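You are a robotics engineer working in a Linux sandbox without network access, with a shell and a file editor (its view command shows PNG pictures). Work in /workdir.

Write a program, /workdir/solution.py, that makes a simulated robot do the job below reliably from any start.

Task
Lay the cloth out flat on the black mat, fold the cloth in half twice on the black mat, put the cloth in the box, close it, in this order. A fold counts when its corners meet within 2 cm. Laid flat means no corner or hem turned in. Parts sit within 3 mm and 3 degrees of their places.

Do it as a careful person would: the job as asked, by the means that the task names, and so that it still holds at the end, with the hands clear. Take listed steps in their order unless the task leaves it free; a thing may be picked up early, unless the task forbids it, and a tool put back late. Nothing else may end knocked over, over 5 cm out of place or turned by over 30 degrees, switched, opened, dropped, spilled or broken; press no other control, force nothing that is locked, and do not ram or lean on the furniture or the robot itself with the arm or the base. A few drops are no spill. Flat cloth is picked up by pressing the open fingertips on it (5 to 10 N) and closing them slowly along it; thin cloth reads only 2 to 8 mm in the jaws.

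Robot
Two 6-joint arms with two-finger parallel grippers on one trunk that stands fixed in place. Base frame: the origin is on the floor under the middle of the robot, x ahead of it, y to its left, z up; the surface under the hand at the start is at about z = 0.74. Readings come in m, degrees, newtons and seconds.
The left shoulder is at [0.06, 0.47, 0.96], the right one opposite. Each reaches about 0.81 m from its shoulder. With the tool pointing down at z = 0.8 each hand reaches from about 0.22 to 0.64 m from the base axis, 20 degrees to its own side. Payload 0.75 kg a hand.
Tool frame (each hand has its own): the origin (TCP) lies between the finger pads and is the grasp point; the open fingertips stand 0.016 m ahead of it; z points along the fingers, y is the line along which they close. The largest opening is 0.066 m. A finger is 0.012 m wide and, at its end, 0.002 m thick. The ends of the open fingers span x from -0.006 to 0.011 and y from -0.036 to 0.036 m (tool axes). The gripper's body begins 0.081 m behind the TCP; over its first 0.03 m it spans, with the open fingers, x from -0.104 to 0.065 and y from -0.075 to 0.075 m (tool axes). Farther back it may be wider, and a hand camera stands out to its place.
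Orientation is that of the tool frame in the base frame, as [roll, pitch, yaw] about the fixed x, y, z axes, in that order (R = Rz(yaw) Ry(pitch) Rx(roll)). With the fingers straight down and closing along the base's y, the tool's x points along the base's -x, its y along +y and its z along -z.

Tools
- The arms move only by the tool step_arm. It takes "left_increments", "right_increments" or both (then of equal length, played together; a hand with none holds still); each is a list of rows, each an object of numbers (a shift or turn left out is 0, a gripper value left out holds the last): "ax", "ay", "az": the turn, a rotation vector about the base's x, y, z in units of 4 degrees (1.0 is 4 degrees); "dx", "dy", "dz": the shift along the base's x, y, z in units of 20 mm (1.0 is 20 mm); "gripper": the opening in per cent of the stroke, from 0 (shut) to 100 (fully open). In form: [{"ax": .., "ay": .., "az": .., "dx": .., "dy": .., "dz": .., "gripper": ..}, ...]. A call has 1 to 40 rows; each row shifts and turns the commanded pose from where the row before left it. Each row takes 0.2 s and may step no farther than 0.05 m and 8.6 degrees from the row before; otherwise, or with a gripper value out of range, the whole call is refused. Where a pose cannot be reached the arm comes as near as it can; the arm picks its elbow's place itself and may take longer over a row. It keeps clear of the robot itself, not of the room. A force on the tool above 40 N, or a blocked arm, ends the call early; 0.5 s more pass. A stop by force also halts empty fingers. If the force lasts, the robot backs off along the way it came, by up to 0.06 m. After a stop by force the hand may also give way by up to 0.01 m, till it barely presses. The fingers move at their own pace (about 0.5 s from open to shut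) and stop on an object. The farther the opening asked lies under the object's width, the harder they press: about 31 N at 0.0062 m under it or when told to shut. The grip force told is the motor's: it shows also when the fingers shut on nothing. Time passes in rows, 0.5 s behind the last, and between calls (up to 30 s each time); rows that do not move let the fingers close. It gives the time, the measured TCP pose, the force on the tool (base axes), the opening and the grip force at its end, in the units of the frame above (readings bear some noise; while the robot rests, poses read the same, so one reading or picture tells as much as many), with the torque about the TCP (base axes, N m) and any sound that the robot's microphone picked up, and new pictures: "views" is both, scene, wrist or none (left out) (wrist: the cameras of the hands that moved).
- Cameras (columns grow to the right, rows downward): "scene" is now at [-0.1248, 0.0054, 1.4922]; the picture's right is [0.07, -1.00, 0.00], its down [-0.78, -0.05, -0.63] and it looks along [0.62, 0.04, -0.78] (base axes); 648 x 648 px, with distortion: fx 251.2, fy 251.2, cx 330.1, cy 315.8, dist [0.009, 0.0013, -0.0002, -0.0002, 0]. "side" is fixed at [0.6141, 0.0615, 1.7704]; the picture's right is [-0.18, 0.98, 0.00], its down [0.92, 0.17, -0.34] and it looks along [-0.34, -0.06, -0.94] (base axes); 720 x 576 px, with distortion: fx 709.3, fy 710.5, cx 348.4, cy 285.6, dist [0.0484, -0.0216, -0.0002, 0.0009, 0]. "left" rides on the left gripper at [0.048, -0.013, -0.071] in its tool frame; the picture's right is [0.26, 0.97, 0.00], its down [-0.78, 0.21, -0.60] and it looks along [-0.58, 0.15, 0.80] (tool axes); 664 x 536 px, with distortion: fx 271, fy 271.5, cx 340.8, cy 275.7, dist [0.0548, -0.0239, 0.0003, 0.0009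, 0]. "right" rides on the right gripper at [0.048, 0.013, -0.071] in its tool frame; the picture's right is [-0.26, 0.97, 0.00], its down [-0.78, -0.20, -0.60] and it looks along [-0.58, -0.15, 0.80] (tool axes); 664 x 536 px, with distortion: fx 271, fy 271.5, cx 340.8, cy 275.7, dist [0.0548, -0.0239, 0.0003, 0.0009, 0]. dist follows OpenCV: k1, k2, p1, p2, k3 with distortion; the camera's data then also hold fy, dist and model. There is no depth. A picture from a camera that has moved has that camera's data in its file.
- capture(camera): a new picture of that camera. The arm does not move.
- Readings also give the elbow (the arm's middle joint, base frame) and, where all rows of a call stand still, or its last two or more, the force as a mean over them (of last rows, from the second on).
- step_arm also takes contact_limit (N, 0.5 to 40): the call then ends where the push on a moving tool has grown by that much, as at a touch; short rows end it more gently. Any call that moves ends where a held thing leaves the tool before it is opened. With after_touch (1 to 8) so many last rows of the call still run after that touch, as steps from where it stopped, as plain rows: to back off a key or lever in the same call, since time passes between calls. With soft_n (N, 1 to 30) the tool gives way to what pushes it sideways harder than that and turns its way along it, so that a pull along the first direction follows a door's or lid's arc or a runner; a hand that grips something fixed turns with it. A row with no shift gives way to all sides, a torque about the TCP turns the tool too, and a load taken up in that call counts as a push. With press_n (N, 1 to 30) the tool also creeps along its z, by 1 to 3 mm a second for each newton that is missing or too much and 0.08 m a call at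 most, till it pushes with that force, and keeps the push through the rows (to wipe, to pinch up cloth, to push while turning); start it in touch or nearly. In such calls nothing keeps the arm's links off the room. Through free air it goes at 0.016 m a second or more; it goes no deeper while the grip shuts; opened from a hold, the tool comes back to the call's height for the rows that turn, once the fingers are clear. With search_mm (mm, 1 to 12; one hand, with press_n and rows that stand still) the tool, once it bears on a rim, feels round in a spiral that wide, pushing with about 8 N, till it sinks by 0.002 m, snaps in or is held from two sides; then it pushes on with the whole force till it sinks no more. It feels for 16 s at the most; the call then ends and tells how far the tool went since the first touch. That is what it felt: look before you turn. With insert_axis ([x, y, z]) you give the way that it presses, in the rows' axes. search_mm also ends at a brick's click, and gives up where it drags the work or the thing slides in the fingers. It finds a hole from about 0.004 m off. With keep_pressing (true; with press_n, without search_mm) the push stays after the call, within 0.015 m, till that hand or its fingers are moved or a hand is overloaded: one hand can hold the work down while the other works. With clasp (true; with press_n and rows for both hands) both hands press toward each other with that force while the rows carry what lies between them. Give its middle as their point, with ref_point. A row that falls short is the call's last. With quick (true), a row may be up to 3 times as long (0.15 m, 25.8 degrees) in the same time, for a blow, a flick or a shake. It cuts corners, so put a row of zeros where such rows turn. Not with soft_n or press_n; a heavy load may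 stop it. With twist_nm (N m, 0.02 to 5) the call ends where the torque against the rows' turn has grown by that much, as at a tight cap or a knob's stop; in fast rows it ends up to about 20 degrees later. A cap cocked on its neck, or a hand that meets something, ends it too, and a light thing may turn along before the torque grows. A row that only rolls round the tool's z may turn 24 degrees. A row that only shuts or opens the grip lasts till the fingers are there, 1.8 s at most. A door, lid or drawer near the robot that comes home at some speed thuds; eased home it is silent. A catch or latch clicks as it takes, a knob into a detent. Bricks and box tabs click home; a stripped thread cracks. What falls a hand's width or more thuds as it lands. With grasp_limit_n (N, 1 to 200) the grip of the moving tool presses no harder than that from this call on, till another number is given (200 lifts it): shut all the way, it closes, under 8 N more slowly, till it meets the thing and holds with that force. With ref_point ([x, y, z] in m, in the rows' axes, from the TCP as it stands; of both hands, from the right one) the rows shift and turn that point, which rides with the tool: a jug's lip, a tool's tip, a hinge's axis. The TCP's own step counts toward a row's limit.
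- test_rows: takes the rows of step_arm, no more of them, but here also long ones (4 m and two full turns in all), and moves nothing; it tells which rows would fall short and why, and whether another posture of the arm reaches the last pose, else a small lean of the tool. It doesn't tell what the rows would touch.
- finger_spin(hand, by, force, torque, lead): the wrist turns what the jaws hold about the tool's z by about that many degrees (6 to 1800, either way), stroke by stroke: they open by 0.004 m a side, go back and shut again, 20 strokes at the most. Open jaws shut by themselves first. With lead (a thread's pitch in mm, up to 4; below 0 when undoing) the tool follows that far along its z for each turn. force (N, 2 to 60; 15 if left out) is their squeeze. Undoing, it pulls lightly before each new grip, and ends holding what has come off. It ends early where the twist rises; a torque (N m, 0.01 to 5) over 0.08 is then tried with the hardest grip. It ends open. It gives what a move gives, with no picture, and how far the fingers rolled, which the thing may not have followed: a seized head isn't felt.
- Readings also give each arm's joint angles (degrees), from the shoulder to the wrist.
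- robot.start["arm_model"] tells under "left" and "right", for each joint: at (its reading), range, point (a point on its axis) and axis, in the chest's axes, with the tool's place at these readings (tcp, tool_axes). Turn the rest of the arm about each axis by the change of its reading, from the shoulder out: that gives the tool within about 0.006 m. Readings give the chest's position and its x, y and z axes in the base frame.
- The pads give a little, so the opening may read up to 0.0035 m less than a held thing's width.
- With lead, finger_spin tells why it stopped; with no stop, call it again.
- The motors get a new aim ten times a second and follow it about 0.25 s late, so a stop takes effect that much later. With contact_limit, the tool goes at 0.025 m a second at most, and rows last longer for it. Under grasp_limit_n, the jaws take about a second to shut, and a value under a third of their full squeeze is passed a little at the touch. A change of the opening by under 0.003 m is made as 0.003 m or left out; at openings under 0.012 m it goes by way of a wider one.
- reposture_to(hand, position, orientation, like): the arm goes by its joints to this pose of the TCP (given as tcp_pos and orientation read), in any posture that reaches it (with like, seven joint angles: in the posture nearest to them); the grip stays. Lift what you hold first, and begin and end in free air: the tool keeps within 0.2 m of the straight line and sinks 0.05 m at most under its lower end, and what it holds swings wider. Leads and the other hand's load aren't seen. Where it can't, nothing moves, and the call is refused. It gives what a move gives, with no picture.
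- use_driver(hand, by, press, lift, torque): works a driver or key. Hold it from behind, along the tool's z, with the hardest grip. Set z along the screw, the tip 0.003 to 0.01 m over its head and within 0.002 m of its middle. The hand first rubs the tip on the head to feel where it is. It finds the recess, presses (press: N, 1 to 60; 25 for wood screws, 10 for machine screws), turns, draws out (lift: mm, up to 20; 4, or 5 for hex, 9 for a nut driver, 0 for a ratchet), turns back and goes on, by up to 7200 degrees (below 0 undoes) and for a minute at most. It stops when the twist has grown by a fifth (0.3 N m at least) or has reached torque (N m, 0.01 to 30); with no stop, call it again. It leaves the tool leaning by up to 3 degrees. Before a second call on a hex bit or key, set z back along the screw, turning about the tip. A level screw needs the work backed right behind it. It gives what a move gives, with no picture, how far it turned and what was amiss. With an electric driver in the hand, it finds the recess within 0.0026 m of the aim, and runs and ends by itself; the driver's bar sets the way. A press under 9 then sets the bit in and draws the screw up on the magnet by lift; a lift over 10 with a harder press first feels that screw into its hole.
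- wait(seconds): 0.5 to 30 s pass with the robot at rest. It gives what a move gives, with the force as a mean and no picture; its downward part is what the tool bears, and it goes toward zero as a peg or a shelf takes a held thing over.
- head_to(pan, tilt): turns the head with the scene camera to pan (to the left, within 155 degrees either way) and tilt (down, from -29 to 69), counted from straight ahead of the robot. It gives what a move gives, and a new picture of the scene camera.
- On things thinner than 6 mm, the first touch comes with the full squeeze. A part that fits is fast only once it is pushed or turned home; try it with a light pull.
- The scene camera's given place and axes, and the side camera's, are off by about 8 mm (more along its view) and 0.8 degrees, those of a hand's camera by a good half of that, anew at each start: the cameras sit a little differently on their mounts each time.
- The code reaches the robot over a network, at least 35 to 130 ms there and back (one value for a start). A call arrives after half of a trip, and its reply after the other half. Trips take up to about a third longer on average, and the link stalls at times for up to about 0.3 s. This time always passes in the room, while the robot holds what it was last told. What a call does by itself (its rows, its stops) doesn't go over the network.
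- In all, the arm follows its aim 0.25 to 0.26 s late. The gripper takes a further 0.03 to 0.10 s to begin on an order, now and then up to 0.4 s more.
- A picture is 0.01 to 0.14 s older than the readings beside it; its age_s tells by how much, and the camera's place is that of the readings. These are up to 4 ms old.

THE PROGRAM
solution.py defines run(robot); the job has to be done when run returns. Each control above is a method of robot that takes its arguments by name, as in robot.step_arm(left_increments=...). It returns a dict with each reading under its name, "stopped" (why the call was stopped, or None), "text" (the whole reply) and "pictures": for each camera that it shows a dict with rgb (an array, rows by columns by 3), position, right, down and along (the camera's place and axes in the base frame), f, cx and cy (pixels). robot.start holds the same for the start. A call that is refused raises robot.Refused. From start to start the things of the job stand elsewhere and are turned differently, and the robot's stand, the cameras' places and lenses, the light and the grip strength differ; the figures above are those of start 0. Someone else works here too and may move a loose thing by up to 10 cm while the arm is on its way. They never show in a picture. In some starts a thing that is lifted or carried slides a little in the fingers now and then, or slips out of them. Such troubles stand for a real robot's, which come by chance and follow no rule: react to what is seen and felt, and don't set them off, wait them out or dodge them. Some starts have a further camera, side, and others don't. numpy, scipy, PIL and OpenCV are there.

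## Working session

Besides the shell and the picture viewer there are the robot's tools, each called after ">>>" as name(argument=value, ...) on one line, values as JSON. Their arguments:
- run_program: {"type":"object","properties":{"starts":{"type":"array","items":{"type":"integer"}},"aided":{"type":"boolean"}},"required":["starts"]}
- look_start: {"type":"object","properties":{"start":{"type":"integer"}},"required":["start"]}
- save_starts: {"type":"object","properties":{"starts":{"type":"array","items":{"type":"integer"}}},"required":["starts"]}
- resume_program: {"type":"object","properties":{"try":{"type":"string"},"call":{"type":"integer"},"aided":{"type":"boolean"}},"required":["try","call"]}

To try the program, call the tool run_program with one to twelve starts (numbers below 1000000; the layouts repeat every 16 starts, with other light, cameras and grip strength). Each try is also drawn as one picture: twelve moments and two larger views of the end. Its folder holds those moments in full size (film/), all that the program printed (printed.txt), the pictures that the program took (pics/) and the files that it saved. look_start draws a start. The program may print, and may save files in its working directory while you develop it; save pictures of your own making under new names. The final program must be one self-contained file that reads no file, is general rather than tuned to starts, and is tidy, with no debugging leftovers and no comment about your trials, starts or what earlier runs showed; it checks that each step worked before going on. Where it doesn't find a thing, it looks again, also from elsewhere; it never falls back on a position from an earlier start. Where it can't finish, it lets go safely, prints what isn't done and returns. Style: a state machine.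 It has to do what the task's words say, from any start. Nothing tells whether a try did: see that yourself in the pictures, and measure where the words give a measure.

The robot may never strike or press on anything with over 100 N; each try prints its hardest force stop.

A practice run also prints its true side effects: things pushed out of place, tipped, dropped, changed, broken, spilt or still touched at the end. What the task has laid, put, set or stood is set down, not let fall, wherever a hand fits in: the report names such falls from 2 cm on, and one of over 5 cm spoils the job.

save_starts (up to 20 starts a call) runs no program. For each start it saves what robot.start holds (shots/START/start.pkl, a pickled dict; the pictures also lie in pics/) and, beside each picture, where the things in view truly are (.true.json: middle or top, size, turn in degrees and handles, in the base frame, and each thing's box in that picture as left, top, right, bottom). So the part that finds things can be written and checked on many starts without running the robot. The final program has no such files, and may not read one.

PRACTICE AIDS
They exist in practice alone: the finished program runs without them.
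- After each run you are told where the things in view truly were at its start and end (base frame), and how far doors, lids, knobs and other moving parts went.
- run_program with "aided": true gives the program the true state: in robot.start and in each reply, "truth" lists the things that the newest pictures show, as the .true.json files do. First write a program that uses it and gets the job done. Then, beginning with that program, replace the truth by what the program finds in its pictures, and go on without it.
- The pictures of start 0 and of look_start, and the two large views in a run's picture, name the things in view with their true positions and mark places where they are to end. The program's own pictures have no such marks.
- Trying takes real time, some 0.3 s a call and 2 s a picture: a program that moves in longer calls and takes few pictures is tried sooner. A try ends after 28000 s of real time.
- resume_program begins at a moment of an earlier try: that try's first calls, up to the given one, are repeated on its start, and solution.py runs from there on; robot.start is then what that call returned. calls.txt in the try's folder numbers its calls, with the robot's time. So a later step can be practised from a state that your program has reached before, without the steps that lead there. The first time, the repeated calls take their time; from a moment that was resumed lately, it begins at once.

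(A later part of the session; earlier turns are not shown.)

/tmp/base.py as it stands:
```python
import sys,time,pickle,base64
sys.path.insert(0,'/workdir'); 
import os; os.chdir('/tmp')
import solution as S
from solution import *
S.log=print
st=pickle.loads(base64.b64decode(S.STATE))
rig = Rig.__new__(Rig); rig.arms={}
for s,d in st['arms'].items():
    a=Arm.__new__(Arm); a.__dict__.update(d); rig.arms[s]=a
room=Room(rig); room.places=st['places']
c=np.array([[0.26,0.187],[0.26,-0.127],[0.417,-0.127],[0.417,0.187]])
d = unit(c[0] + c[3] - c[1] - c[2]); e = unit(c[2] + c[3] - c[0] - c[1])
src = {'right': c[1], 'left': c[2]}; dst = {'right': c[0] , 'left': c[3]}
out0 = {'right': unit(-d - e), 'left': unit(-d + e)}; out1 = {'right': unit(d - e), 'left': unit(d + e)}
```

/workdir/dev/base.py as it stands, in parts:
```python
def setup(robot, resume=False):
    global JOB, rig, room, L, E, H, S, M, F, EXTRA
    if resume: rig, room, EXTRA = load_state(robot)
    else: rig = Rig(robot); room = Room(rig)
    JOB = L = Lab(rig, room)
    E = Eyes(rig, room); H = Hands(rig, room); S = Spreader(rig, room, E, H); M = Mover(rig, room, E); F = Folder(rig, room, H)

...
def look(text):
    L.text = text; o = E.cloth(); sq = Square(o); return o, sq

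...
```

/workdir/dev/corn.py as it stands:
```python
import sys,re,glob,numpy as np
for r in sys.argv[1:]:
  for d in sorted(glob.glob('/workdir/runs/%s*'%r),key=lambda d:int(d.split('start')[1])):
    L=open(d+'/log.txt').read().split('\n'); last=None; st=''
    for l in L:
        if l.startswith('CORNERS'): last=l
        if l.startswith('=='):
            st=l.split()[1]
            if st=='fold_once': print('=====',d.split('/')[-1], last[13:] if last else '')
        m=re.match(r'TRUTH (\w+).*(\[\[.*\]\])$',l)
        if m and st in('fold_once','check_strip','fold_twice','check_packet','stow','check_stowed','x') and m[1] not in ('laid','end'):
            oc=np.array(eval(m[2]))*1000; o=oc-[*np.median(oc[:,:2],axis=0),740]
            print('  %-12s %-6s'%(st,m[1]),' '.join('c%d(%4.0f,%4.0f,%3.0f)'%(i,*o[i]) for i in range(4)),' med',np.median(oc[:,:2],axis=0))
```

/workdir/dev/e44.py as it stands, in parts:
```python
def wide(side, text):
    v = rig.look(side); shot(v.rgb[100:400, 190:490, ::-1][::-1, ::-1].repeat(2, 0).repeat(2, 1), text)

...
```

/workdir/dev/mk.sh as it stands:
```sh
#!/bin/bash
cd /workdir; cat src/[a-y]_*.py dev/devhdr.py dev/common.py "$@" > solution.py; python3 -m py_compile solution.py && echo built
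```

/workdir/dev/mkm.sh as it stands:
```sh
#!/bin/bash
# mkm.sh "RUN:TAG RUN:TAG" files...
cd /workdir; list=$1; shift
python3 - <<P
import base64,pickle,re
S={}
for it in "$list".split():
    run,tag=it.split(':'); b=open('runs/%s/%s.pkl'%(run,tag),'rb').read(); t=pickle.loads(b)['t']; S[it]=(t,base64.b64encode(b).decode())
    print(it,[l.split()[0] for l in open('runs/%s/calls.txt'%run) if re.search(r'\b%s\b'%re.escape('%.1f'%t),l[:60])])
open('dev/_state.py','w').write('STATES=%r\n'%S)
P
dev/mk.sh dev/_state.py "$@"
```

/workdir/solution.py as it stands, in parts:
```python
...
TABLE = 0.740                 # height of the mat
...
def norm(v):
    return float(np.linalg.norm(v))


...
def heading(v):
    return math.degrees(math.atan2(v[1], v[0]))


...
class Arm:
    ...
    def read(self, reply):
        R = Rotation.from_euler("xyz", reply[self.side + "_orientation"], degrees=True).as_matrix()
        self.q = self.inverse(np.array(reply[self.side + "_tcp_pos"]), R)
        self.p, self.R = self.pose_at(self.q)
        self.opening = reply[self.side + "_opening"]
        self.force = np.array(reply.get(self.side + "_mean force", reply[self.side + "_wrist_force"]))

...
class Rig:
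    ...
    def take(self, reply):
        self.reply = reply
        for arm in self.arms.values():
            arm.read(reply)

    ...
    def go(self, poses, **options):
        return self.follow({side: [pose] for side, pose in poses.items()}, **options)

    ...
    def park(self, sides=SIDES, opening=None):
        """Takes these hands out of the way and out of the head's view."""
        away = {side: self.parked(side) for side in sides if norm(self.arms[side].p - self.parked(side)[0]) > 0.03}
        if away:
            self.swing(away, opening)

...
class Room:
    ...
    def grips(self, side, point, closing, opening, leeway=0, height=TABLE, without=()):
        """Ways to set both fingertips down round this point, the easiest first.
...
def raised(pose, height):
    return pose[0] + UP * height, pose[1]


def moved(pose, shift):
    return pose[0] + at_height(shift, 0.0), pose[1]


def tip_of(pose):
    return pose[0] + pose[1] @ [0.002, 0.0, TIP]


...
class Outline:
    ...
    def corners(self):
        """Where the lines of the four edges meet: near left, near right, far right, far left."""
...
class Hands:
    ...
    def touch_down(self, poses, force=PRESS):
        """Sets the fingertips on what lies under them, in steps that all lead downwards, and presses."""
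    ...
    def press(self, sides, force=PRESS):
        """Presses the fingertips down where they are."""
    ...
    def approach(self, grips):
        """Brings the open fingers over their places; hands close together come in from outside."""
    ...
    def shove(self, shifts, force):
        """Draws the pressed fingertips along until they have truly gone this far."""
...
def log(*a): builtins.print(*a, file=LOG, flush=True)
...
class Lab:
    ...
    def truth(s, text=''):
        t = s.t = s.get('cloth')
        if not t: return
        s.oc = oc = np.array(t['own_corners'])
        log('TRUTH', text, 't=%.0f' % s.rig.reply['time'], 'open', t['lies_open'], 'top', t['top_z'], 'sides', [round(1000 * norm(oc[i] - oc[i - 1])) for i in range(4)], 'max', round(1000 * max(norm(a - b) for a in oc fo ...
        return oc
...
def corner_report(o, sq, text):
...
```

```bash
cd /workdir; cat src/b_arm.py
```

```text
# ---------------------------------------------------------------- arms

class Arm:
    """Kinematics of one arm, with its calibration and the state of its soft joints.

    Joints (degrees): waist, shoulder, elbow, forearm roll, wrist pitch, wrist roll.
    """
    LOW = np.array([-110.0, -60.0, 20.0, -80.0, 10.0, -165.0])
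    HIGH = np.array([110.0, 77.5, 150.0, 80.0, 118.0, 165.0])
    BAND = np.array([0.15, 0.25, 0.36, 0.10, 0.15, 0.12])       # half the dead band of friction
    LOADED = np.array([0.0, 0.66, 0.0, 0.0, 0.0, 0.0])          # and how it grows with the joint's deflection
    GIVE = np.array([0.8, 0.25, 0.23, 3.0, 0.9, 3.0])           # degrees per N m
    BALLS = np.array([(0.0, y, -0.085, 0.033) for y in (-0.05, -0.025, 0.0, 0.025, 0.05)]
                     + [(x, 0.0, -0.118, 0.033) for x in (-0.08, -0.05)] + [(0.045, 0.0, -0.076, 0.024)]
                     + [(0.0, 0.0, z, 0.036) for z in (-0.13, -0.165, -0.2)]
                     + [(0.0, y, z, r) for y in (-0.024, 0.024) for z, r in ((-0.045, 0.030), (-0.005, 0.021))])

    def __init__(self, side, start):
        model = start["arm_model"][side]
        points = np.array(model["point"])
        self.side = side
        self.shoulder = points[1] + np.array(start["chest position"])
        self.upper = norm(points[3] - points[1])
        self.fore = norm(points[5] - points[3])
        self.hand = norm(model["tcp"] - points[5])
        self.offsets = np.zeros(6)          # true minus read joint angles
        self.shift = np.zeros(3)            # true minus given place of the arm's foot
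        self.slack = np.zeros(6)            # where each joint stands in its dead band, -1 to 1
        self.read(start)
        self.rebase()
        picture = start["pictures"][side]
        p, R = self.forward(self.q)
        self.lens = picture
        self.given_mount = (R.T @ (np.array(picture["position"]) - p), R.T @ camera_axes(picture))
        self.mount = self.given_mount

    def correct(self, errors):
        """Takes joint offsets (degrees), the camera's shift and turn (mm, degrees) and the foot's shift (mm)."""
        position, axes = self.given_mount
        self.offsets = errors[:6]
        self.mount = (position + axes @ errors[6:9] / 1000, axes @ turn(errors[9:12]))
        self.shift = errors[12:15] / 1000

    def frames(self, q):
        a = rot_z(q[0]) @ rot_y(q[1])
        b = a @ rot_y(q[2])
        c = b @ rot_z(q[3])
        R = c @ rot_y(q[4]) @ rot_z(q[5])
        elbow = self.shoulder + a[:, 2] * self.upper
        wrist = elbow + b[:, 2] * self.fore
        axes = np.array([UP, a[:, 1], a[:, 1], b[:, 2], c[:, 1], R[:, 2]])
        points = np.array([self.shoulder, self.shoulder, elbow, wrist, wrist, wrist])
        return wrist + R[:, 2] * self.hand, R, axes, points

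    def forward(self, q):
        return self.frames(q)[:2]

    def inverse(self, p, R):
        w = p - R[:, 2] * self.hand - self.shoulder
        cos = (w @ w - self.upper ** 2 - self.fore ** 2) / (2 * self.upper * self.fore)
        elbow = math.acos(min(1.0, max(-1.0, cos)))
        shoulder = math.atan2(math.hypot(w[0], w[1]), w[2]) - math.atan2(
            self.fore * math.sin(elbow), self.upper + self.fore * math.cos(elbow))
        waist, shoulder, elbow = heading(w), math.degrees(shoulder), math.degrees(elbow)
        W = (rot_z(waist) @ rot_y(shoulder + elbow)).T @ R
        wrist = (math.atan2(W[1, 2], W[0, 2]), math.acos(min(1.0, max(-1.0, W[2, 2]))),
                 math.atan2(W[2, 1], -W[2, 0]))
        return np.r_[waist, shoulder, elbow, np.degrees(wrist)]

    def joints_for(self, p, R):
        """The joint readings at which the tool truly has this pose."""
        return self.inverse(p - self.shift, R) - self.offsets

    def pose_at(self, q):
        """The true pose of the tool at these joint readings."""
        p, R = self.forward(q + self.offsets)
        return p + self.shift, R

    def margin(self, p, R):
        """Degrees left to the nearest joint limit; below zero where the pose is out of reach."""
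        q = self.joints_for(p, R)
        return float(min((q - self.LOW).min(), (self.HIGH - q).min()))

    def strain(self, p, R):
        """By how many degrees, or for the reach millimetres, this pose comes too near to each limit."""
        q = self.joints_for(p, R)
        w = p - self.shift - R[:, 2] * self.hand - self.shoulder
        wrist = np.array([w[2], norm(w[:2])])
        elbow = self.upper * direction(min(self.HIGH[1] + self.offsets[1] - 4.0, heading(wrist) - 14.0))
        return [*np.delete(self.LOW + 3.0 - q, 2), *np.delete(q - self.HIGH + 3.0, 1), 1000 * (norm(wrist - elbow) - self.fore)]

    @staticmethod
    def sag(q):
        a, b, c = np.sin(np.radians([q[1], q[1] + q[2], q[1] + q[2] + q[4]]))
        return np.array([0.0, 0.85 * a + 0.95 * b, 0.28 * b, 0.0, 0.2 * c, 0.0])

    def read(self, reply):
        R = Rotation.from_euler("xyz", reply[self.side + "_orientation"], degrees=True).as_matrix()
        self.q = self.inverse(np.array(reply[self.side + "_tcp_pos"]), R)
        self.p, self.R = self.pose_at(self.q)
        self.opening = reply[self.side + "_opening"]
        self.force = np.array(reply.get(self.side + "_mean force", reply[self.side + "_wrist_force"]))

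    def aim_for(self, q, push):
        """The motors' aim that brings the joints to q and presses down there."""
        p, _, axes, points = self.frames(q)
        bend = self.GIVE * np.einsum("ij,ij->i", np.cross(points - p, UP * push), axes) - self.sag(q)
        return q + bend + (self.BAND + self.LOADED * np.abs(bend)) * self.slack

    def rebase(self):
        """The motors' aim follows from where the arm has come to rest."""
        self.goal = self.q.copy()
        self.aim = self.aim_for(self.q, 0.0)

    def rows(self, path):
        """Rows for step_arm along (joints, opening, push) steps, made good for sag and friction."""
        rows = []
        p0, R0 = self.forward(self.aim)
        for q, opening, push in path:
            moving = np.abs(q - self.goal) > 0.04
            self.slack = np.where(moving, np.sign(q - self.goal), self.slack)
            self.goal = np.where(moving, q, self.goal)
            self.aim = self.aim_for(q, push)
            p1, R1 = self.forward(self.aim)
            shift, twist = (p1 - p0) / 0.02, turn_vector(R1 @ R0.T) / 4.0
            shift *= min(1.0, 2.45 / max(norm(shift), 1e-9))
            twist *= min(1.0, 2.1 / max(norm(twist), 1e-9))
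            p0, R0 = p0 + shift * 0.02, turn(twist * 4.0) @ R0
            row = dict(zip(("dx", "dy", "dz", "ax", "ay", "az"), map(float, np.r_[shift, twist].round(6))))
            if opening is not None:
                row["gripper"] = float(np.clip(100.0 * opening / STROKE, 0.0, 100.0))
            rows.append(row)
        self.aim = self.inverse(p0, R0)
        return rows

    def balls(self, pose):
        """Balls (x, y, z, radius) that hold the hand and the forearm."""
        joints = self.frames(self.inverse(*pose))[3]
        forearm = np.c_[np.linspace(joints[2], joints[3], 7), np.full(7, 0.042)]
        return np.vstack([np.c_[pose[0] + self.BALLS[:, :3] @ pose[1].T, self.BALLS[:, 3]], forearm])

    def camera_pose(self, q):
        p, R = self.pose_at(q)
        return p + R @ self.mount[0], R @ self.mount[1]


# ---------------------------------------------------------------- cameras

def camera_axes(picture):
    u, _, v = np.linalg.svd(np.array([picture["right"], picture["down"], picture["along"]], float).T)
    return u @ v


class View:
    """A picture with the pose of its camera."""

    def __init__(self, name, picture, q=None, opening=None):
        self.name, self.q, self.opening = name, q, opening
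        self.rgb = np.asarray(picture["rgb"])
        self.given_pose = np.array(picture["position"], float), camera_axes(picture)
        self.C, self.R = self.given_pose
        self.f = picture["f"]
        self.K = np.array([[self.f, 0, picture["cx"]], [0, picture.get("fy", self.f), picture["cy"]], [0, 0, 1.0]])
        self.dist = np.array(picture.get("dist", np.zeros(5)), float)
        self.free = np.ones(self.rgb.shape[:2], bool)       # pixels that no finger covers

    def project(self, points):
        c = (np.asarray(points, float).reshape(-1, 3) - self.C) @ self.R
        x = c[:, :2] / np.maximum(c[:, 2:], 1e-3)
        r2 = np.minimum((x * x).sum(1, keepdims=True), 2.6)
        k1, k2, p1, p2, k3 = self.dist
        xy = x[:, :1] * x[:, 1:]
        tangential = np.hstack([2 * p1 * xy + p2 * (r2 + 2 * x[:, :1] ** 2), 2 * p2 * xy + p1 * (r2 + 2 * x[:, 1:] ** 2)])
        x = x * (1 + r2 * (k1 + r2 * (k2 + r2 * k3))) + np.where(r2 < 2.6, tangential, 0.0)
        return x * [self.K[0, 0], self.K[1, 1]] + self.K[:2, 2]

    def normalised(self, pixels):
        return cv2.undistortPoints(np.asarray(pixels, float).reshape(-1, 1, 2), self.K, self.dist).reshape(-1, 2)

    def rays(self, pixels):
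        x = self.normalised(pixels)
        return np.c_[x, np.ones(len(x))] @ self.R.T

    def on_plane(self, pixels, z):
        d = self.rays(pixels)
        return self.C + d * (z - self.C[2]) / np.minimum(d[:, 2:], -1e-3)

    def region(self, points):
        """Mask of the convex hull of these points in space."""
        mask = np.zeros(self.rgb.shape[:2], np.uint8)
        hull = cv2.convexHull(np.clip(self.project(points), -4000, 4000).astype(np.int32))
        return cv2.fillConvexPoly(mask, hull, 1) > 0


def finger_points(opening, side):
    """Points in the tool frame whose hull holds one finger (side is 1 or -1)."""
    levels = ((0.017, -0.005, 0.008, 0.004), (-0.032, -0.015, 0.018, 0.037), (-0.06, -0.025, 0.014, 0.038))
    return np.array([[x, side * (opening / 2 + y), z] for z, x0, x1, wide in levels
                     for x in (x0, x1) for y in (-0.003, wide)])


# ---------------------------------------------------------------- the robot

class Rig:
    """Moves the arms in true base coordinates and takes calibrated pictures."""

    def __init__(self, robot):
        self.robot = robot
        self.arms = {side: Arm(side, robot.start) for side in SIDES}
        self.scene_error = np.zeros(6)
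        self.reply = robot.start
        self.stopped = ""

    def take(self, reply):
        self.reply = reply
        for arm in self.arms.values():
            arm.read(reply)

    def spaces(self, lefts, rights):
        """Distance between the two arms for every pair of these poses."""
        a = np.array([self.arms["left"].balls(pose) for pose in lefts])[:, None, :, None]
        b = np.array([self.arms["right"].balls(pose) for pose in rights])[None, :, None, :]
        return (np.linalg.norm(a[..., :3] - b[..., :3], axis=-1) - a[..., 3] - b[..., 3]).min((2, 3))

    def space_along(self, paths):
        """The least distance between the arms on these paths."""
        length = len(next(iter(paths.values())))
        poses = [[arm.pose_at(paths[side][k][0] if side in paths else arm.q) for k in range(length)] for side, arm in self.arms.items()]
        return min(self.spaces([left], [right])[0, 0] for left, right in zip(*poses))

    def play(self, paths, contact=False, **options):
        """Runs equally long paths of (joints, opening, push); False if the robot stopped early."""
        if self.space_along(paths) < min(0.0, self.space_along({"left": [(self.arms["left"].q,)]}) - 0.002):
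            raise Trouble("the arms would meet")
        for first in range(0, len(next(iter(paths.values()))), 40):
            rows = {side + "_increments": self.arms[side].rows(path[first:first + 40]) for side, path in paths.items()}
            self.take(self.robot.step_arm(**rows, **options))
            short = [str(text) for key, text in self.reply.items() if "out of reach" in key]
            self.stopped = self.reply["stopped"] or " ".join(short)
            trace_call(self, rows)  #dev
            if self.stopped:
                log('   STOP t=%.0f' % self.reply['time'], self.stopped[:150])  #dev
                break
        for side in SIDES if self.stopped else () if contact else paths:
            self.arms[side].rebase()
        if short and not contact:
            raise Trouble("an arm fell short of its way")
        return not self.stopped

    def slipped(self):
        """Whether the last move was stopped only because something moved in the jaws."""
        return "left the tool" in self.stopped

    def follow(self, routes, opening=None, step=0.025, twist=6.0, rest=1, **options):
        """Straight lines through the poses (p, R) of each hand's route, the hands in step."""
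        starts = {side: self.arms[side].pose_at(self.arms[side].goal) for side in routes}
        paths = {side: [] for side in routes}
        for leg in range(len(next(iter(routes.values())))):
            moves = {side: (route[leg][0] - starts[side][0], turn_vector(route[leg][1] @ starts[side][1].T))
                     for side, route in routes.items()}
            count = max(1, math.ceil(max(max(norm(d) / step, norm(w) / twist) for d, w in moves.values())))
            for side, (d, w) in moves.items():
                p, R = starts[side]
                paths[side] += [(self.arms[side].joints_for(p + d * t, turn(w * t) @ R), opening, 0.0)
                                for t in np.arange(1, count + 1) / count]
                starts[side] = routes[side][leg]
        return self.play({side: path + path[-1:] * rest for side, path in paths.items()}, **options)

    def go(self, poses, **options):
        return self.follow({side: [pose] for side, pose in poses.items()}, **options)

    def settle(self, poses, within=0.0012, tries=3, **options):
        """Goes to these poses and corrects what is left."""
        for _ in range(tries):
            if not self.go(poses, **options):
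                return False
            if all(norm(self.arms[side].p - p) < within for side, (p, _) in poses.items()):
                break
        return True

    def swing_paths(self, poses, opening, rest):
        goals = {side: self.arms[side].joints_for(*pose) for side, pose in poses.items()}
        count = 1
        for side, q in goals.items():
            arm = self.arms[side]
            way = [arm.forward(arm.goal + (q - arm.goal) * t) for t in np.linspace(0, 1, 9)]
            for (p0, R0), (p1, R1) in zip(way, way[1:]):
                count = max(count, math.ceil(8 * max(norm(p1 - p0) / 0.04, norm(turn_vector(R1 @ R0.T)) / 7.8)))
        steps = np.r_[np.arange(1, count + 1) / count, np.ones(rest)]
        openings = opening if isinstance(opening, dict) else dict.fromkeys(goals, opening)
        return {side: [(self.arms[side].goal + (q - self.arms[side].goal) * t, openings[side], 0.0) for t in steps] for side, q in goals.items()}

    def swing(self, poses, opening=None, rest=1):
        """Moves through free air by the joints; two arms that would come close go one after the other."""
        turns = [poses] + [{side: pose} for side, pose in poses.items() if len(poses) > 1]
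        paths = [self.swing_paths(part, opening, rest) for part in turns]
        spaces = [min(0.02, self.space_along(path)) for path in paths]
        first = int(np.argmax(spaces))
        self.play(paths[first])
        others = {side: pose for side, pose in poses.items() if side not in turns[first]}
        if others:
            self.play(self.swing_paths(others, opening, rest))

    def parked(self, side):
        arm = self.arms[side]
        return arm.shoulder + [0.25, -0.05 * SIGN[side], 0.06], hand_axes(90.0 - 11.0 * SIGN[side])

    def park(self, sides=SIDES, opening=None):
        """Takes these hands out of the way and out of the head's view."""
        away = {side: self.parked(side) for side in sides if norm(self.arms[side].p - self.parked(side)[0]) > 0.03}
        if away:
            self.swing(away, opening)

    def unlock(self, side):
        """Parks an arm that is stuck at a limit, in whatever way the robot finds."""
        p, R = self.parked(side)
        self.take(self.robot.reposture_to(hand=side, position=p.tolist(), orientation=Rotation.from_matrix(R).as_euler("xyz", degrees=True).tolist()))
        self.arms[side].rebase()

    def look(self, name):
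        picture = self.robot.capture(camera=name)["pictures"][name]
        arm = self.arms.get(name)
        return self.place_view(View(name, picture, arm.q.copy(), arm.opening) if arm else View(name, picture))

    def pose_of(self, view):
        if view.name in self.arms:
            return self.arms[view.name].camera_pose(view.q)
        return view.given_pose[0] + self.scene_error[:3] / 1000, turn(self.scene_error[3:]) @ view.given_pose[1]

    def place_view(self, view):
        """Gives the view its calibrated pose and masks the fingers in it."""
        view.C, view.R = self.pose_of(view)
        if view.name in self.arms:
            arm = self.arms[view.name]
            p, R = arm.pose_at(view.q)
            covered = np.zeros_like(view.free)
            for finger in (1, -1):
                covered |= view.region(p + finger_points(view.opening, finger) @ R.T)
            view.free = ~ndimage.binary_dilation(np.maximum.accumulate(covered, axis=0), iterations=5)
        return view

    def viewpoint(self, side, target, distance, lean, roll, row=115):
        """Tool pose from which the hand's camera sees the target above the fingers."""
        arm = self.arms[side]
        ray = arm.mount[1] @ unit([0.0, (row - arm.lens["cy"]) / arm.lens["f"], 1.0])
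        p = np.asarray(target, float)
        for _ in range(4):
            R = rot_z(heading(p - arm.shoulder)) @ rot_y(180.0 - lean) @ rot_z(roll)
            p = target - R @ (ray * distance + arm.mount[0])
        return p, R
```

```bash
cd /workdir; ls; ls runs | sed 's/_start.*//' | uniq -c | tr '\n' ' '; echo; for i in $(seq 20 44); do echo "e$i: $(date -u -r dev/e$i.py +%d-%H:%M) $(wc -l < dev/e$i.py) $(grep -o '^def [a-z_0-9]*' dev/e$i.py | cut -c5- | tr '\n' ' ')"; done; which gcc cc g++ clang; python3 -c "import numba" 2>&1 | tail -1; python3 -c "import mujoco" 2>&1 | tail -1
```

```text
__pycache__
dev
log.txt
old
pics
runs
shots
solution.py
src
start0
view
      1 003       1 004       4 005       1 006       3 007       4 008       4 009       4 010       4 011       1 012       1 013       1 014      12 015       1 016       1 017       1 018       1 019       1 020       1 021       1 022       1 023       1 024       1 025       1 026       1 027       1 028       1 029       1 030       1 031       1 032       1 033       1 034       1 035       1 036       1 037       1 038       1 039       1 040       1 041       1 042       1 043       1 044       1 045       1 046       1 047       1 048       1 049       1 050       1 051       1 052       1 053       1 054       1 055      12 056      12 057       1 058      12 059       1 060       1 061       1 062       1 063       1 064       1 065       1 066       1 067       1 068       1 069       1 070       1 071       4 072       1 073      12 074 
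e20: 27-04:34 8 run 
e21: 27-04:37 7 run 
e22: 27-04:43 8 run 
e23: 27-04:50 5 run 
e24: 27-05:00 4 run 
e25: 27-05:05 8 run 
e26: 27-05:21 7 run 
e27: 27-05:14 21 run 
e28: 27-05:28 4 run 
e29: 27-05:36 20 trial run 
e30: 27-06:10 4 run 
e31: 27-06:04 17 trial run 
e32: 27-06:22 8 run 
e33: 27-06:33 17 run 
e34: 27-06:42 27 setup clear run 
e35: 27-07:03 26 run 
e36: 27-07:22 9 run 
e37: 27-07:48 53 guard look cloth_part run 
e38: 27-08:58 27 run 
e39: 27-09:04 4 run 
e40: 27-09:50 35 wide twice run 
e41: 27-09:42 21 run 
e42: 27-09:54 36 wide twice run 
e43: 27-10:03 48 wide scoop twice run 
e44: 27-10:22 50 wide twice run 
ModuleNotFoundError: No module named 'numba'which: no gcc in (/usr/local/sbin:/usr/local/bin:/usr/sbin:/usr/bin:/sbin:/bin)
which: no cc in (/usr/local/sbin:/usr/local/bin:/usr/sbin:/usr/bin:/sbin:/bin)
which: no g++ in (/usr/local/sbin:/usr/local/bin:/usr/sbin:/usr/bin:/sbin:/bin)
which: no clang in (/usr/local/sbin:/usr/local/bin:/usr/sbin:/usr/bin:/sbin:/bin)
```

```bash
cd /workdir; for r in $(ls runs | sed 's/_start.*//' | uniq | tail -42); do d=$(ls -d runs/${r}_* | head -1); echo "$r $(date -u -r $d/calls.txt +%d-%H:%M) n=$(ls -d runs/${r}_* | wc -l) $(basename $d) $(tail -1 $d/calls.txt | cut -c1-30)"; done; ls runs/074_start32 | head -50 | tr '\n' ' '
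```

```text
033 01-00:00 n=1 033_start7 287 482.5 s capture
034 01-00:00 n=1 034_start7 296 491.0 s capture
035 01-00:00 n=1 035_start7 296 505.1 s capture
036 01-00:00 n=1 036_start7 347 567.2 s step_arm
037 01-00:00 n=1 037_start7 329 538.3 s step_arm
038 01-00:00 n=1 038_start7 333 557.9 s step_arm
039 01-00:00 n=1 039_start7 333 565.0 s step_arm
040 01-00:00 n=1 040_start7 400 641.5 s capture
041 01-00:00 n=1 041_start7 430 685.5 s capture
042 01-00:00 n=1 042_start7 359 594.5 s step_arm
043 01-00:00 n=1 043_start7 360 595.9 s step_arm
044 01-00:00 n=1 044_start7 344 565.7 s step_arm
045 01-00:00 n=1 045_start7 360 561.1 s step_arm
046 01-00:00 n=1 046_start7 352 571.0 s step_arm
047 01-00:00 n=1 047_start7 356 583.3 s step_arm
048 01-00:00 n=1 048_start7 356 587.5 s step_arm
049 01-00:00 n=1 049_start7 343 558.1 s step_arm
050 01-00:00 n=1 050_start7 365 586.1 s step_arm
051 01-00:00 n=1 051_start7 372 590.5 s step_arm
052 01-00:00 n=1 052_start7 291 484.1 s step_arm
053 01-00:00 n=1 053_start7 389 638.1 s capture
054 01-00:00 n=1 054_start7 352 556.9 s capture
055 01-00:00 n=1 055_start7 322 526.6 s capture
056 01-00:00 n=12 056_start0 237 366.5 s capture
057 01-00:00 n=12 057_start0 164 245.4 s step_arm
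058 01-00:00 n=1 058_start6 450 682.9 s capture
059 01-00:00 n=12 059_start0 519 760.9 s capture
060 01-00:00 n=1 060_start0 700 46.1 s test_rows
061 01-00:00 n=1 061_start0 375 116.6 s test_rows
062 01-00:00 n=1 062_start13 304 445.9 s capture
063 01-00:00 n=1 063_start24 258 405.2 s capture
064 01-00:00 n=1 064_start13 306 445.4 s capture
065 01-00:00 n=1 065_start13 290 407.9 s capture
066 01-00:00 n=1 066_start13 318 453.6 s capture
067 01-00:00 n=1 067_start13 443 545.7 s capture
068 01-00:00 n=1 068_start13 307 433.1 s step_arm
069 01-00:00 n=1 069_start13 327 451.1 s step_arm
070 01-00:00 n=1 070_start13 327 470.8 s capture
071 01-00:00 n=1 071_start13 340 456.9 s step_arm
072 01-00:00 n=4 072_start0 96 102.5 s step_arm
073 01-00:00 n=1 073_start13 342 478.5 s capture
074 01-00:00 n=12 074_start32 409 685.9 s capture
calls.txt film film.png fold_once1.pkl fold_twice1.pkl log.txt pics printed.txt return_box1.pkl return_box2.pkl shot01.png shot02.png shot03.png shot04.png shot05.png shot06.png shot07.png shot08.png shot09.png shot10.png shot11.png shot12.png shot13.png shot14.png shot15.png shot16.png shot17.png snap01.pkl snap02.pkl snap03.pkl snap04.pkl snap05.pkl snap06.pkl snap07.pkl snap08.pkl snap09.pkl snap10.pkl solution.py spread1.pkl stow1.pkl trace.txt 
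```

```bash
cd /workdir; cat dev/e42.py | head -40; echo ------; cat dev/e29.py; echo -----; cat dev/e31.py; echo ----; grep -n "def " dev/fold.py dev/iron.py dev/lab.py; ls old old/*| head -80 | tr '\n' ' '
```

```text
def wide(side, text):
    v = rig.look(side); shot(v.rgb[100:400, 190:490, ::-1][::-1, ::-1].repeat(2, 0).repeat(2, 1), text)

def twice(outline, square, BACK=0.020, LEAN=28, W=0.052, STRETCH=0.004):
    hands = H
    along = unit(square.corners[0] + square.corners[3] - square.corners[1] - square.corners[2]); line = -across(along)
    depths = (outline.rim[np.abs((outline.rim - square.middle) @ along) < 0.03] - square.middle) @ line
    hem, fold = (square.middle + line * np.median(part) for part in (depths[depths < 0], depths[depths > 0]))
    def at(inset): return with_tip(at_height(hem + line * inset, TABLE + 0.004), hand_axes(heading(along), LEAN))
    def rep(text): log(text, ((hands.tip('left')[:2] - hem) @ np.c_[line, along] * 1000).round(1), round(1000 * (hands.tip('left')[2] - TABLE), 1), rig.arms['left'].opening); wide('left', text)
    rig.park(['right'])
    hands.approach([Grip('left', at(0.016), None, W, 0)])
    hands.touch_down({'left': at(0.016)}, 5.0); rep('down')
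    hands.shove({'left': line * BACK}, 5.0); hands.touch_down({'left': at(0)}, 5.0, settle=False); rep('shoved'); L.truth('shoved')
    rig.go({'left': raised(hands.pose('left'), 0.014)})
    hands.touch_down({'left': at(0.010)}); rep('on lower')
    rights = [g for g in room.grips('right', fold - line * 0.006, heading(along), W) if rig.spaces([at(0.032), raised(at(0.032), 0.015)], [raised(g.pose, z) for z in (0, 0.015)]).min() > 0.0]
    right = rights[0]; log('right', right.closing, lean_of(right.pose), rig.spaces([at(0.032), raised(at(0.032), 0.015)], [raised(right.pose, z) for z in (0, 0.015)]))
    rig.swing({"right": raised(moved(right.pose, -along * 0.10), 0.06)}, W, rest=0); rig.follow({"right": [raised(moved(right.pose, -along * 0.07), 0.025), raised(right.pose, 0.02)]}, rest=0)
    hands.touch_down({'right': right.pose})
    hands.shut(SIDES); rep('ridge'); L.truth('ridge'); log('openings', [rig.arms[k].opening for k in SIDES])
    rig.go({'left': raised(hands.pose('left'), 0.004)}); rig.go({'left': raised(at(0.010), 0.010)}, opening=0.026, rest=2); rep('open')
    hands.touch_down({'left': at(0.030)}, 5.0); rep('on upper')
    hands.shove({'left': -line * (BACK - 0.004)}, 5.0); hands.touch_down({'left': at(0)}, 5.0, settle=False); rep('back'); L.truth('back')
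    hands.shut(['left'], (0.5, 0.0)); rep('shut')
    hands.keep_going({k: [raised(hands.pose(k), 0.025)] for k in SIDES}, step=0.01)
    log('PINCH', [rig.arms[k].opening for k in SIDES]); wide('left', 'held'); L.truth('held')
    if not all(map(hands.holds, SIDES)): hands.let_go(SIDES); return False
    F.STRETCH = STRETCH
    F.lay(np.array([(hem[0] + fold[0]) / 2, 0.10]), direction(-90.0), F.COURSE2, 180.0)
    return True

def run(robot):
    setup(robot, True)
    o, sq = look('fold1')
    if guard(twice, o, sq): o, sq = look('fold2'); spread4('fold2'); save_state(rig, room, 'f2')
------
def trial(L, side, g, force, text, lift=0.04):
    h, rig = L.h, L.rig
    h.approach([g]); rig.play({side: [(rig.arms[side].goal, g.opening, 0.0)]})
    h.touch_down({side: g.at(g.opening)}, force); log('z', (rig.arms[side].p - g.at(g.opening)[0]) * 1000, rig.arms[side].force)
    h.rub({side: [(g.at(o), o) for o in np.linspace(g.opening, 0.0, 13)]}, force)
    h.keep_going({side: [raised(g.at(0.0), lift)]}, step=0.01)
    L.truth('%s %.4f' % (text, rig.arms[side].opening)); L.close_up(side, text)
    rig.go({side: raised(g.at(0.0), 0.008)}, step=0.01); h.let_go([side])

def run(robot):
    global JOB
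    rig, room, c = load_state(robot); JOB = L = Lab(rig, room); oc = L.truth('f1')[:, :2]
    for side, p, out, force in (('right', oc[2], direction(-135), 26.0), ('left', oc[1], direction(135), 18.0)):
        rig.park([OTHER[side]])
        g = room.grip(side, p - out * 0.04, out, 0.05)
        trial(L, side, g, force, 'flat %d' % force)
    rig.park(['left'])
    for y, force in ((-0.14, 26.0), (-0.04, 3.0)):
        g = room.grip('right', np.array([0.315, y]), direction(90), 0.05)
        trial(L, 'right', g, force, 'edge %d' % force, 0.06)
-----
def trial(L, side, g, force, text, lift=0.04):
    h, rig = L.h, L.rig
    h.approach([g]); rig.play({side: [(rig.arms[side].goal, g.opening, 0.0)]})
    h.touch_down({side: g.at(g.opening)}, force); log('z', (rig.arms[side].p - g.at(g.opening)[0]) * 1000, rig.arms[side].force)
    L.close_up(side, 'down')
    h.rub({side: [(g.at(o), o) for o in np.linspace(g.opening, 0.0, 13)]}, force)
    h.keep_going({side: [raised(g.at(0.0), lift)]}, step=0.01)
    L.truth('%s %.4f' % (text, rig.arms[side].opening)); L.close_up(side, text)
    rig.go({side: raised(g.at(0.0), 0.008)}, step=0.01); h.let_go([side])

def run(robot):
    global JOB
    rig, room, c = load_state(robot); JOB = L = Lab(rig, room); oc = L.truth('f1')[:, :2]
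    for side, p, closing, lean, force in (('right', oc[2] + [0.018, 0.04], 90, 30, 9.0), ('left', oc[1] + [0.018, -0.04], 90, 18, 14.0), ('right', np.array([0.28, -0.04]), 90, 36, 16.0)):
        rig.park([OTHER[side]])
        l, pose, cl = min(level_poses(room, side, p, closing, 0.05), key=lambda o: abs(o[0] - lean))
        trial(L, side, Grip(side, pose, cl, 0.05, None, 1), force, 'lean %d %d' % (l, force), 0.05)
----
dev/fold.py:1:def mid_fold(L, mode, way=-1, inset=0.012, opening=0.05, press=7.0, release='plain'):
dev/fold.py:27:def lean_away(L, side, away, deg, lift=0.008):
dev/fold.py:31:def second_fold(L, bite=0.035, way=-1):
dev/fold.py:50:def pair_poses(L, tips, closings, near=None):
dev/fold.py:65:def pair_land(L, way, y=-0.06):
dev/fold.py:70:    def go(*steps):
dev/fold.py:82:def gather(L, side, edge, v, bite, thick, force=7.0, gap=0.008, still=1.0, extra=0.0, rows=12, least=0, film=False):
dev/fold.py:87:    def pose(o, base):
dev/fold.py:106:def try_lift(L, side, text, up=0.07):
dev/fold.py:115:def close_up(L, side, text):
dev/fold.py:119:def stow(L, point, out, bite, length, diagonal=False):
dev/iron.py:1:def plough(side, start, way, opening=0.05, rise=0.010):
dev/iron.py:7:def iron(side, start, end, anchor, force=3.0):
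dev/iron.py:21:def corners_shot(o, text):
dev/iron.py:25:def iron_corner(c, i, force=3.0):
dev/lab.py:1:def mosaic(views,c,half=0.21,px=420,z=0.743):
dev/lab.py:11:    def __init__(s, rig, room):
dev/lab.py:13:    def truth(s, text=''):
dev/lab.py:21:    def view_pose(s, side, target, dist, roll=0, beside=None, least=0):
dev/lab.py:26:    def snap(s, text, half=0.2):
dev/lab.py:42:    def side_shot(s, text):
dev/lab.py:44:    def ordered(s):
dev/lab.py:50:    def lane(s, span):
dev/lab.py:52:    def upright(s, side, tip, opening=0.0):
dev/lab.py:55:def quad(o):
dev/lab.py:58:def _cu(s, side, text):
dev/lab.py:63:def _near(s, p, text, side='left'):
old/common_v1.py old/h_fold_v2.py old/h_fold_v3.py old/lab_v1.py old/unpinch.py old/z1.py  old: common_v1.py h_fold_v2.py h_fold_v3.py lab_v1.py src_v1 src_v2 src_v3 src_v4 src_v5 src_v6 unpinch.py z1.py  old/src_v1: a_head.py b_arm.py c_rigid.py d_room.py e_sight.py f_hands.py  old/src_v2: a_head.py b_arm.py c_rigid.py d_room.py e_sight.py f_hands.py h_fold.py  old/src_v3: a_head.py b_arm.py c_rigid.py d_room.py e_sight.py f_hands.py g_box.py g_spread.py  old/src_v4: a_head.py b_arm.py c_rigid.py d_room.py e_sight.py f_hands.py g_box.py g_spread.py h_fold.py  old/src_v5: a_head.py b_arm.py c_rigid.py d_room.py e_sight.py f_hands.py g_box.py g_spread.py h_fold.py  old/src_v6: a_head.py b_arm.py c_rigid.py d_room.py e_sight.py f_hands.py g_box.py g_spread.py h_fold.py 
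```

```bash
cd /workdir; python3 dev/corn.py 074 | cut -c1-220 | head -70
```

```text
===== 074_start32 k0=c0 in6 lat4 z13 b6 | k1=c1 in14 lat1 z1 b15 | k2=c2 in4 lat-1 z1 b6 | k3=c3 in20 lat2 z20 b13
  fold_once    hang   c0( -10, 156, 45) c1(   1,-148, 39) c2(  -1,-152, 33) c3(  21, 148, 48)  med [228.  -20.5]
  check_strip  look   c0(  -4, 160, 14) c1(  -2,-149,  1) c2(   4,-156,  5) c3(   2, 149,  4)  med [300.5 -25. ]
  fold_twice   hang   c0(   8,  20, 42) c1(   6,  -4, 52) c2(  -8, -10, 36) c3(  -6,   4, 42)  med [313.5 101.5]
  check_packet look   c0(   2,   2, 24) c1(   4, -32,  2) c2(  -2,   4,  1) c3( -10,  -2,  1)  med [312.5  35.5]
  check_packet look   c0(   4,   2, 32) c1(   6, -26,  4) c2(  -4,   4,  1) c3( -12,  -2,  2)  med [312.5  29. ]
  stow         taken  c0(   1,   1, 47) c1(   4, -18, 10) c2(  -4,   2, 21) c3(  -1,  -1, 14)  med [313.  26.]
  stow         over   c0(   4,  -1,257) c1( -52,   1, 15) c2(  -1,   1,230) c3(   1,  -2,223)  med [459. 337.]
  stow         in     c0(   2,   0, 48) c1(  34, -98, 15) c2(  -4,   2, 22) c3(  -2,  -0, 15)  med [354.5 451.5]
  check_stowed box    c0( -21,  -2, 33) c1(  48, -86, 15) c2(  -1,   6,  5) c3(   1,   2,  8)  med [344.  437.5]
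===== 074_start34 k0=c0 in8 lat-3 z15 b4 | k1=c1 in14 lat-2 z1 b15 | k2=c2 in5 lat0 z1 b9 | k3=c3 in9 lat4 z1 b8
  fold_once    hang   c0( -20, 156, 43) c1(  -2,-145, 49) c2(   4,-155, 61) c3(   2, 145, 44)  med [231.5 -29. ]
  check_strip  look   c0( -12, 165,  8) c1(  -2,-143,  1) c2(  10,-153, 13) c3(   2, 143,  3)  med [304.5 -32. ]
  fold_twice   hang   c0(  14,  24, 44) c1(  -0,  -8, 59) c2(  -4, -14, 43) c3(   0,   8, 45)  med [305.5 100.5]
  check_packet look   c0(   5,   5, 12) c1(  17, -51,  3) c2(  -9,   2,  1) c3(  -5,  -2, 12)  med [302.  31.]
  stow         taken  c0(   2,   0, 37) c1(  15, -42,  3) c2( -12,  10, 22) c3(  -2,  -0, 33)  med [306.   24.5]
  stow         over   c0(   4,  -6,242) c1( -26,  26, 15) c2(  -0,   6,226) c3(   0,  -8,237)  med [415.5 322.5]
  stow         in     c0(   4,   1, 34) c1( -13,-110, 15) c2(   0,  14, 18) c3(   0,  -1, 28)  med [401. 468.]
  check_stowed box    c0(   4,   0, 31) c1( -12,-122, 15) c2(   4,   4,  5) c3(  -4,   0, 18)  med [400.5 480. ]
===== 074_start36 k0=c0 in6 lat-0 z1 b7 | k1=c1 in10 lat5 z1 b14 | k2=c2 in1 lat11 z6 b1 | k3=c3 in18 lat6 z1 b8
  fold_once    hang   c0(   0, 154, 40) c1(   4,-142, 46) c2(  -0,-156, 40) c3(  -6, 142, 44)  med [230.5 -20.5]
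  check_strip  look   c0(   2, 156,  1) c1(  -4,-144,  3) c2(  -2,-156,  6) c3(  12, 144, 10)  med [295.5 -21.5]
  fold_twice   hang   c0(   4,   4, 41) c1(   4,  -4, 49) c2( -14,  -8, 39) c3(  -4,  14, 47)  med [301.5  98.5]
  check_packet look   c0(   4,   9,  4) c1(  16, -15,  4) c2( -12,  -1,  1) c3(  -4,   1, 14)  med [302.5  31. ]
  stow         taken  c0(   1,   0, 35) c1(  16, -16, 11) c2(  -1,   4, 16) c3(  -1,   0, 36)  med [303.  28.]
  stow         over   c0( -23,  -7,147) c1( -21, -77, 12) c2(  21,  12,232) c3(  23,   7,246)  med [499. 342.]
  stow         in     c0(  18, -46,  9) c1(  75,-132, 21) c2( -20,  52, 22) c3( -18,  46, 40)  med [410.  387.5]
  check_stowed box    c0(  16, -54, 11) c1(  72,-136, 20) c2( -18,  54,  5) c3( -16,  66, 17)  med [412.5 392.5]
  check_stowed box    c0(-112,   6, 13) c1(  12, -70,  1) c2(  -8,  16,  5) c3(   8,  -6,  4)  med [433.5  26.5]
  check_packet look   c0(-112,   6, 13) c1(  12, -70,  1) c2(  -8,  16,  5) c3(   8,  -6,  4)  med [433.5  26.5]
===== 074_start37 k0=c2 in-4 lat-2 z11 b4 | k1=c3 in3 lat4 z14 b6 | k2=c0 in12 lat-1 z18 b5 | k3=c1 in6 lat-3 z1 b9
  fold_once    hang   c0(  24,-150, 40) c1(   3, 150, 51) c2(  -7, 156, 40) c3(  -3,-154, 39)  med [220.  -18.5]
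  check_strip  look   c0(  -0,-156,  4) c1(   4, 155, 14) c2(  -4, 153, 23) c3(   0,-153, 14)  med [292.5 -21. ]
  fold_twice   hang   c0(  -5,  -9, 34) c1(   7,   9, 41) c2(   5,  14, 42) c3(  -5, -33, 38)  med [294. 124.]
  check_packet look   c0(  -7,   1,  3) c1(   3,  -1, 22) c2(   5,   1, 23) c3(  -3,  -5,  2)  med [309.  44.]
  stow         taken  c0(  -4,   2, 16) c1(  -2,   6, 37) c2(  10, -10, 56) c3(   2,  -2, 15)  med [317.5  38.5]
  stow         over   c0(  -2,   3,220) c1(   1,   4,240) c2(   2, -17,259) c3(  -1,  -3,219)  med [409. 329.]
  stow         in     c0(  -2,   3, 17) c1(   0,   4, 38) c2(   2, -16, 56) c3(  -0,  -3, 17)  med [404.5 481. ]
  check_stowed box    c0(  -3,   2,  5) c1(   0,   4, 13) c2(   0,  -2, 35) c3(   3, -10,  5)  med [410.  484.5]
===== 074_start38 k0=c0 in4 lat-11 z1 b9 | k1=c3 in2 lat5 z9 b6 | k2=c2 in14 lat23 z18 b8 | k3=c1 in13 lat1 z1 b12
  fold_once    hang   c0(  -2, 155, 43) c1(   2, 150, 49) c2(  16,-150, 51) c3(  -6,-150, 39)  med [224.5 -22. ]
  check_strip  look   c0(   2, 162,  9) c1(  28, 145, 10) c2(  -2,-148,  1) c3(  -2,-145, 11)  med [291. -30.]
  fold_twice   hang   c0(  -7,   4, 44) c1(  11,   8, 54) c2(   3,  -4, 37) c3(  -3, -18, 45)  med [293.  105.5]
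  check_packet look   c0(  -7,   2, 17) c1(  13, -13, 16) c2(   2,   6,  5) c3(  -2,  -2,  1)  med [303.  34.]
  stow         taken  c0(  -9,   6, 44) c1(  11, -13, 40) c2(   2,  -2, 28) c3(  -2,   2, 15)  med [308.  30.]
  stow         over   c0(  -2,  10,253) c1(   0, -13,251) c2(   0,  -3,235) c3(   0,   3,222)  med [411. 318.]
  stow         in     c0(  -2,  10, 44) c1(   0, -14, 42) c2(   0,  -4, 26) c3(   0,   4, 14)  med [405.  472.5]
  check_stowed box    c0(  -6,   9, 32) c1(  -3,  -1, 32) c2(   7,  -5, 21) c3(   3,   1,  5)  med [405. 478.]
  check_stowed box    c0( -18,  16,113) c1(-105, -94, 19) c2(  98,  58,104) c3(  18, -16,353)  med [382.  410.5]
  check_stowed box    c0(  -3,  22,  2) c1(   3, -83,  1) c2( -25, -22,  1) c3(  39,  23,  6)  med [396.  46.]
  check_packet look   c0(  -3,  22,  2) c1(   3, -83,  1) c2( -25, -22,  1) c3(  39,  23,  6)  med [396.  46.]
===== 074_start39 k0=c0 in2 lat-0 z5 b6 | k1=c1 in16 lat7 z1 b14 | k2=c2 in5 lat-18 z1 b8 | k3=c3 in5 lat8 z1 b4
  fold_once    hang   c0( -11, 148, 44) c1(  11,-154, 65) c2(  13,-148, 25) c3( -14, 152, 48)  med [228.  -19.5]
  check_strip  look   c0(  -2, 150, 12) c1(  10,-158,  1) c2( -16,-150,  6) c3(   2, 158, 11)  med [294.5 -17.5]
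===== 074_start41 k0=c1 in16 lat-0 z1 b13 | k1=c2 in9 lat-6 z1 b6 | k2=c3 in9 lat-6 z1 b9 | k3=c0 in-2 lat-0 z1 b6
  fold_once    hang   c0(  -3, 156, 43) c1( -17, 148, 69) c2(   3,-148, 44) c3(   7,-153, 41)  med [240. -14.]
  check_strip  look   c0(   3, 156,  2) c1(  13, 154,  3) c2(  -9,-154,  2) c3(  -3,-158,  5)  med [304.  -11.5]
  fold_twice   hang   c0(  -7,   9, 29) c1(   6,   2, 41) c2(   9, -20, 36) c3(  -6,  -2, 31)  med [309. 107.]
  check_packet look   c0( -12,   8,  4) c1(   4,   4,  3) c2(   6, -34,  4) c3(  -4,  -4,  1)  med [319.5  37.5]
  stow         taken  c0(  -4,   2, 38) c1(  -2,   2, 37) c2(   6, -34,  2) c3(   2,  -2, 24)  med [319.5  38.5]
  stow         over   c0(  -1,   3,237) c1(   1,   2,236) c2(-114, -38, 42) c3(   3,  -2,223)  med [439. 327.]
  stow         in     c0(  -1,   3, 32) c1(   1,   2, 31) c2( -73,-167, 44) c3(   2,  -2, 18)  med [374. 466.]
  check_stowed box    c0(   5,  10, 11) c1(  -5,  -0, 12) c2( -75,-172, 44) c3(  14,   0,  5)  med [376.  471.5]
  check_stowed box    c0(  14,   6,  1) c1( -94,   8,  2) c2( -14, -50,  1) c3(  77,  -6,  7)  med [449.   25.5]
  check_packet look   c0(  14,   6,  1) c1( -94,   8,  2) c2( -14, -50,  1) c3(  77,  -6,  7)  med [449.   25.5]
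===== 074_start42 k0=c1 in16 lat-1 z12 b17 | k1=c2 in0 lat-2 z6 b5 | k2=c3 in26 lat2 z1 b17 | k3=c0 in6 lat-4 z1 b3
  fold_once    hang   c0(   8, 154, 45) c1(   2, 142, 49) c2( -18,-158, 37) c3(  -2,-142, 49)  med [228.5 -16.5]
  check_strip  look   c0(   4, 154,  1) c1(  -0, 142, 13) c2( -10,-160, 23) c3(   0,-142,  8)  med [301.5 -17. ]
  check_packet look   c0(  -3, 136,  1) c1(   6, 122, 14) c2(  -6,-134, 27) c3(   3,-122,  6)  med [303.  -19.5]
===== 074_start45 k0=c2 in-0 lat-7 z1 b6 | k1=c3 in4 lat3 z10 b14 | k2=c0 in4 lat7 z7 b2 | k3=c1 in17 lat-10 z1 b9
```

```bash
cd /workdir; cat > dev/final.sh <<'E'
#!/bin/bash
# builds the self-contained program
cd /workdir; python3 - <<'P'
import glob, re
text = ''.join(open(f).read() for f in sorted(glob.glob('src/[a-z]_*.py')))
text = '\n'.join(l for l in text.split('\n') if not l.rstrip().endswith('#dev'))
text = re.sub(r'\n{4,}', '\n\n\n', text)
open('solution.py', 'w').write(text)
assert 'JOB' not in text and 'log(' not in text
P
python3 -m py_compile solution.py && wc -l solution.py
E
chmod +x dev/final.sh; dev/final.sh
cat > dev/e46.py <<'E'
def tips(text):
    oc = L.truth(text); log('  TIPS', text, ' '.join('c%d(%.0f,%.0f,%.0f)' % (i, *(1000 * (oc[i, :2] - REF[i])), 1000 * (oc[i, 2] - TABLE)) for i in range(4))); return oc

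def finger(side, p, out):
    g = room.grips(side, p, heading(out), 0.0, leeway=15)[0]
    H.approach([g]); return g

def run(robot):
    global REF
    setup(robot, True)
    o, sq = look('flat'); REF = np.array([sq.corners[np.linalg.norm(sq.corners - c[:2], axis=1).argmin()] for c in L.oc])
    OUT = np.array([sq.outward[np.linalg.norm(sq.corners - c[:2], axis=1).argmin()] for c in L.oc]); log(REF, OUT)
    tips('start')
    for k in range(3): rig.take(robot.wait(seconds=30)); tips('wait')
    rig.park(['right'])
    for i in (0, 3):
        for hold in (0.5, 30):
            g = finger('left', REF[i] - OUT[i] * 0.04, OUT[i]); H.touch_down({'left': g.pose}, 1.0)
            rig.go({'left': raised(H.pose('left'), 0.005)}); rig.go({'left': raised(moved(g.pose, OUT[i] * 0.032), 0.005)}, step=0.006)
            H.touch_down({'left': moved(g.pose, OUT[i] * 0.032)}, 8.0) if 0 else H.press(['left'], 8.0)
            tips('pressed c%d' % i); L.wide('left', 'pressed'); rig.take(robot.wait(seconds=hold))
            rig.go({'left': raised(H.pose('left'), 0.05)}, rest=3); tips('after %.1f s' % hold); L.wide('left', 'after')
    rig.park(['left']); i = 1
    g = finger('right', REF[i] - OUT[i] * 0.045, OUT[i]); H.touch_down({'right': g.pose}, 5.0); H.shove({'right': -OUT[i] * 0.02}, 5.0)
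    rig.go({'right': raised(H.pose('right'), 0.04)}, rest=3); oc = tips('shoved'); L.wide('right', 'shoved')
    for hold in (0.5, 30):
        pose = moved(g.pose, L.oc[i, :2] - OUT[i] * 0.008 - tip_of(g.pose)[:2]); rig.go({'right': raised(pose, 0.03)}); H.touch_down({'right': pose}, 8.0)
        tips('pressed c1'); L.wide('right', 'pressed'); rig.take(robot.wait(seconds=hold))
        rig.go({'right': raised(H.pose('right'), 0.05)}, rest=3); tips('after %.1f s' % hold); L.wide('right', 'after')
    rig.take(robot.wait(seconds=30)); tips('wait')
    o, sq = look('end'); corner_report(o, sq, 'end')
E
dev/mkm.sh "074_start32:fold_once1" dev/base.py dev/e46.py
```

```text
1861 solution.py
074_start32:fold_once1 ['200']
built
Traceback (most recent call last):
  File "<stdin>", line 6, in <module>
AssertionError
```

```bash
cd /workdir; grep -n "JOB\|log(" src/*.py | grep -v '#dev$' | cut -c1-150
```

```text
src/c_rigid.py:172:            light = np.log(view.rgb.mean(2) + 4.0)
```

>>> resume_program(try="074_start32", call=200, aided=true)

```text
start 32: the program ran to its end; ended at 688 s after 130 calls; force stops 0; side effects: none; picture: runs/075_start32/film.png
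truly, at the start (base frame, m): cloth middle [0.454, 0.008, 0.764], its own corners [[0.368, 0.081, 0.741], [0.45, -0.004, 0.741], [0.454, -0.095, 0.751], [0.493, 0.087, 0.741]], 21% lying open; black mat top [0.483, 0.03, 0.74], turned -90.0 degrees; box top [0.416, 0.294, 0.744], turned -4.0 degrees; cloth box middle [0.416, 0.294, 0.77], turned -4.0 degrees; box lid middle [0.383, -0.254, 0.759], turned 94.0 degrees
truly, at the end (base frame, m): cloth middle [0.419, -0.011, 0.742], its own corners [[0.267, 0.15, 0.749], [0.27, -0.154, 0.741], [0.573, -0.172, 0.741], [0.575, 0.139, 0.754]], 99% lying open; black mat top [0.483, 0.03, 0.74], turned -90.0 degrees; box top [0.413, 0.389, 0.744], turned -4.0 degrees; cloth box middle [0.413, 0.389, 0.77], turned -4.0 degrees; box lid middle [0.362, -0.468, 0.759], turned 90.0 degrees
```

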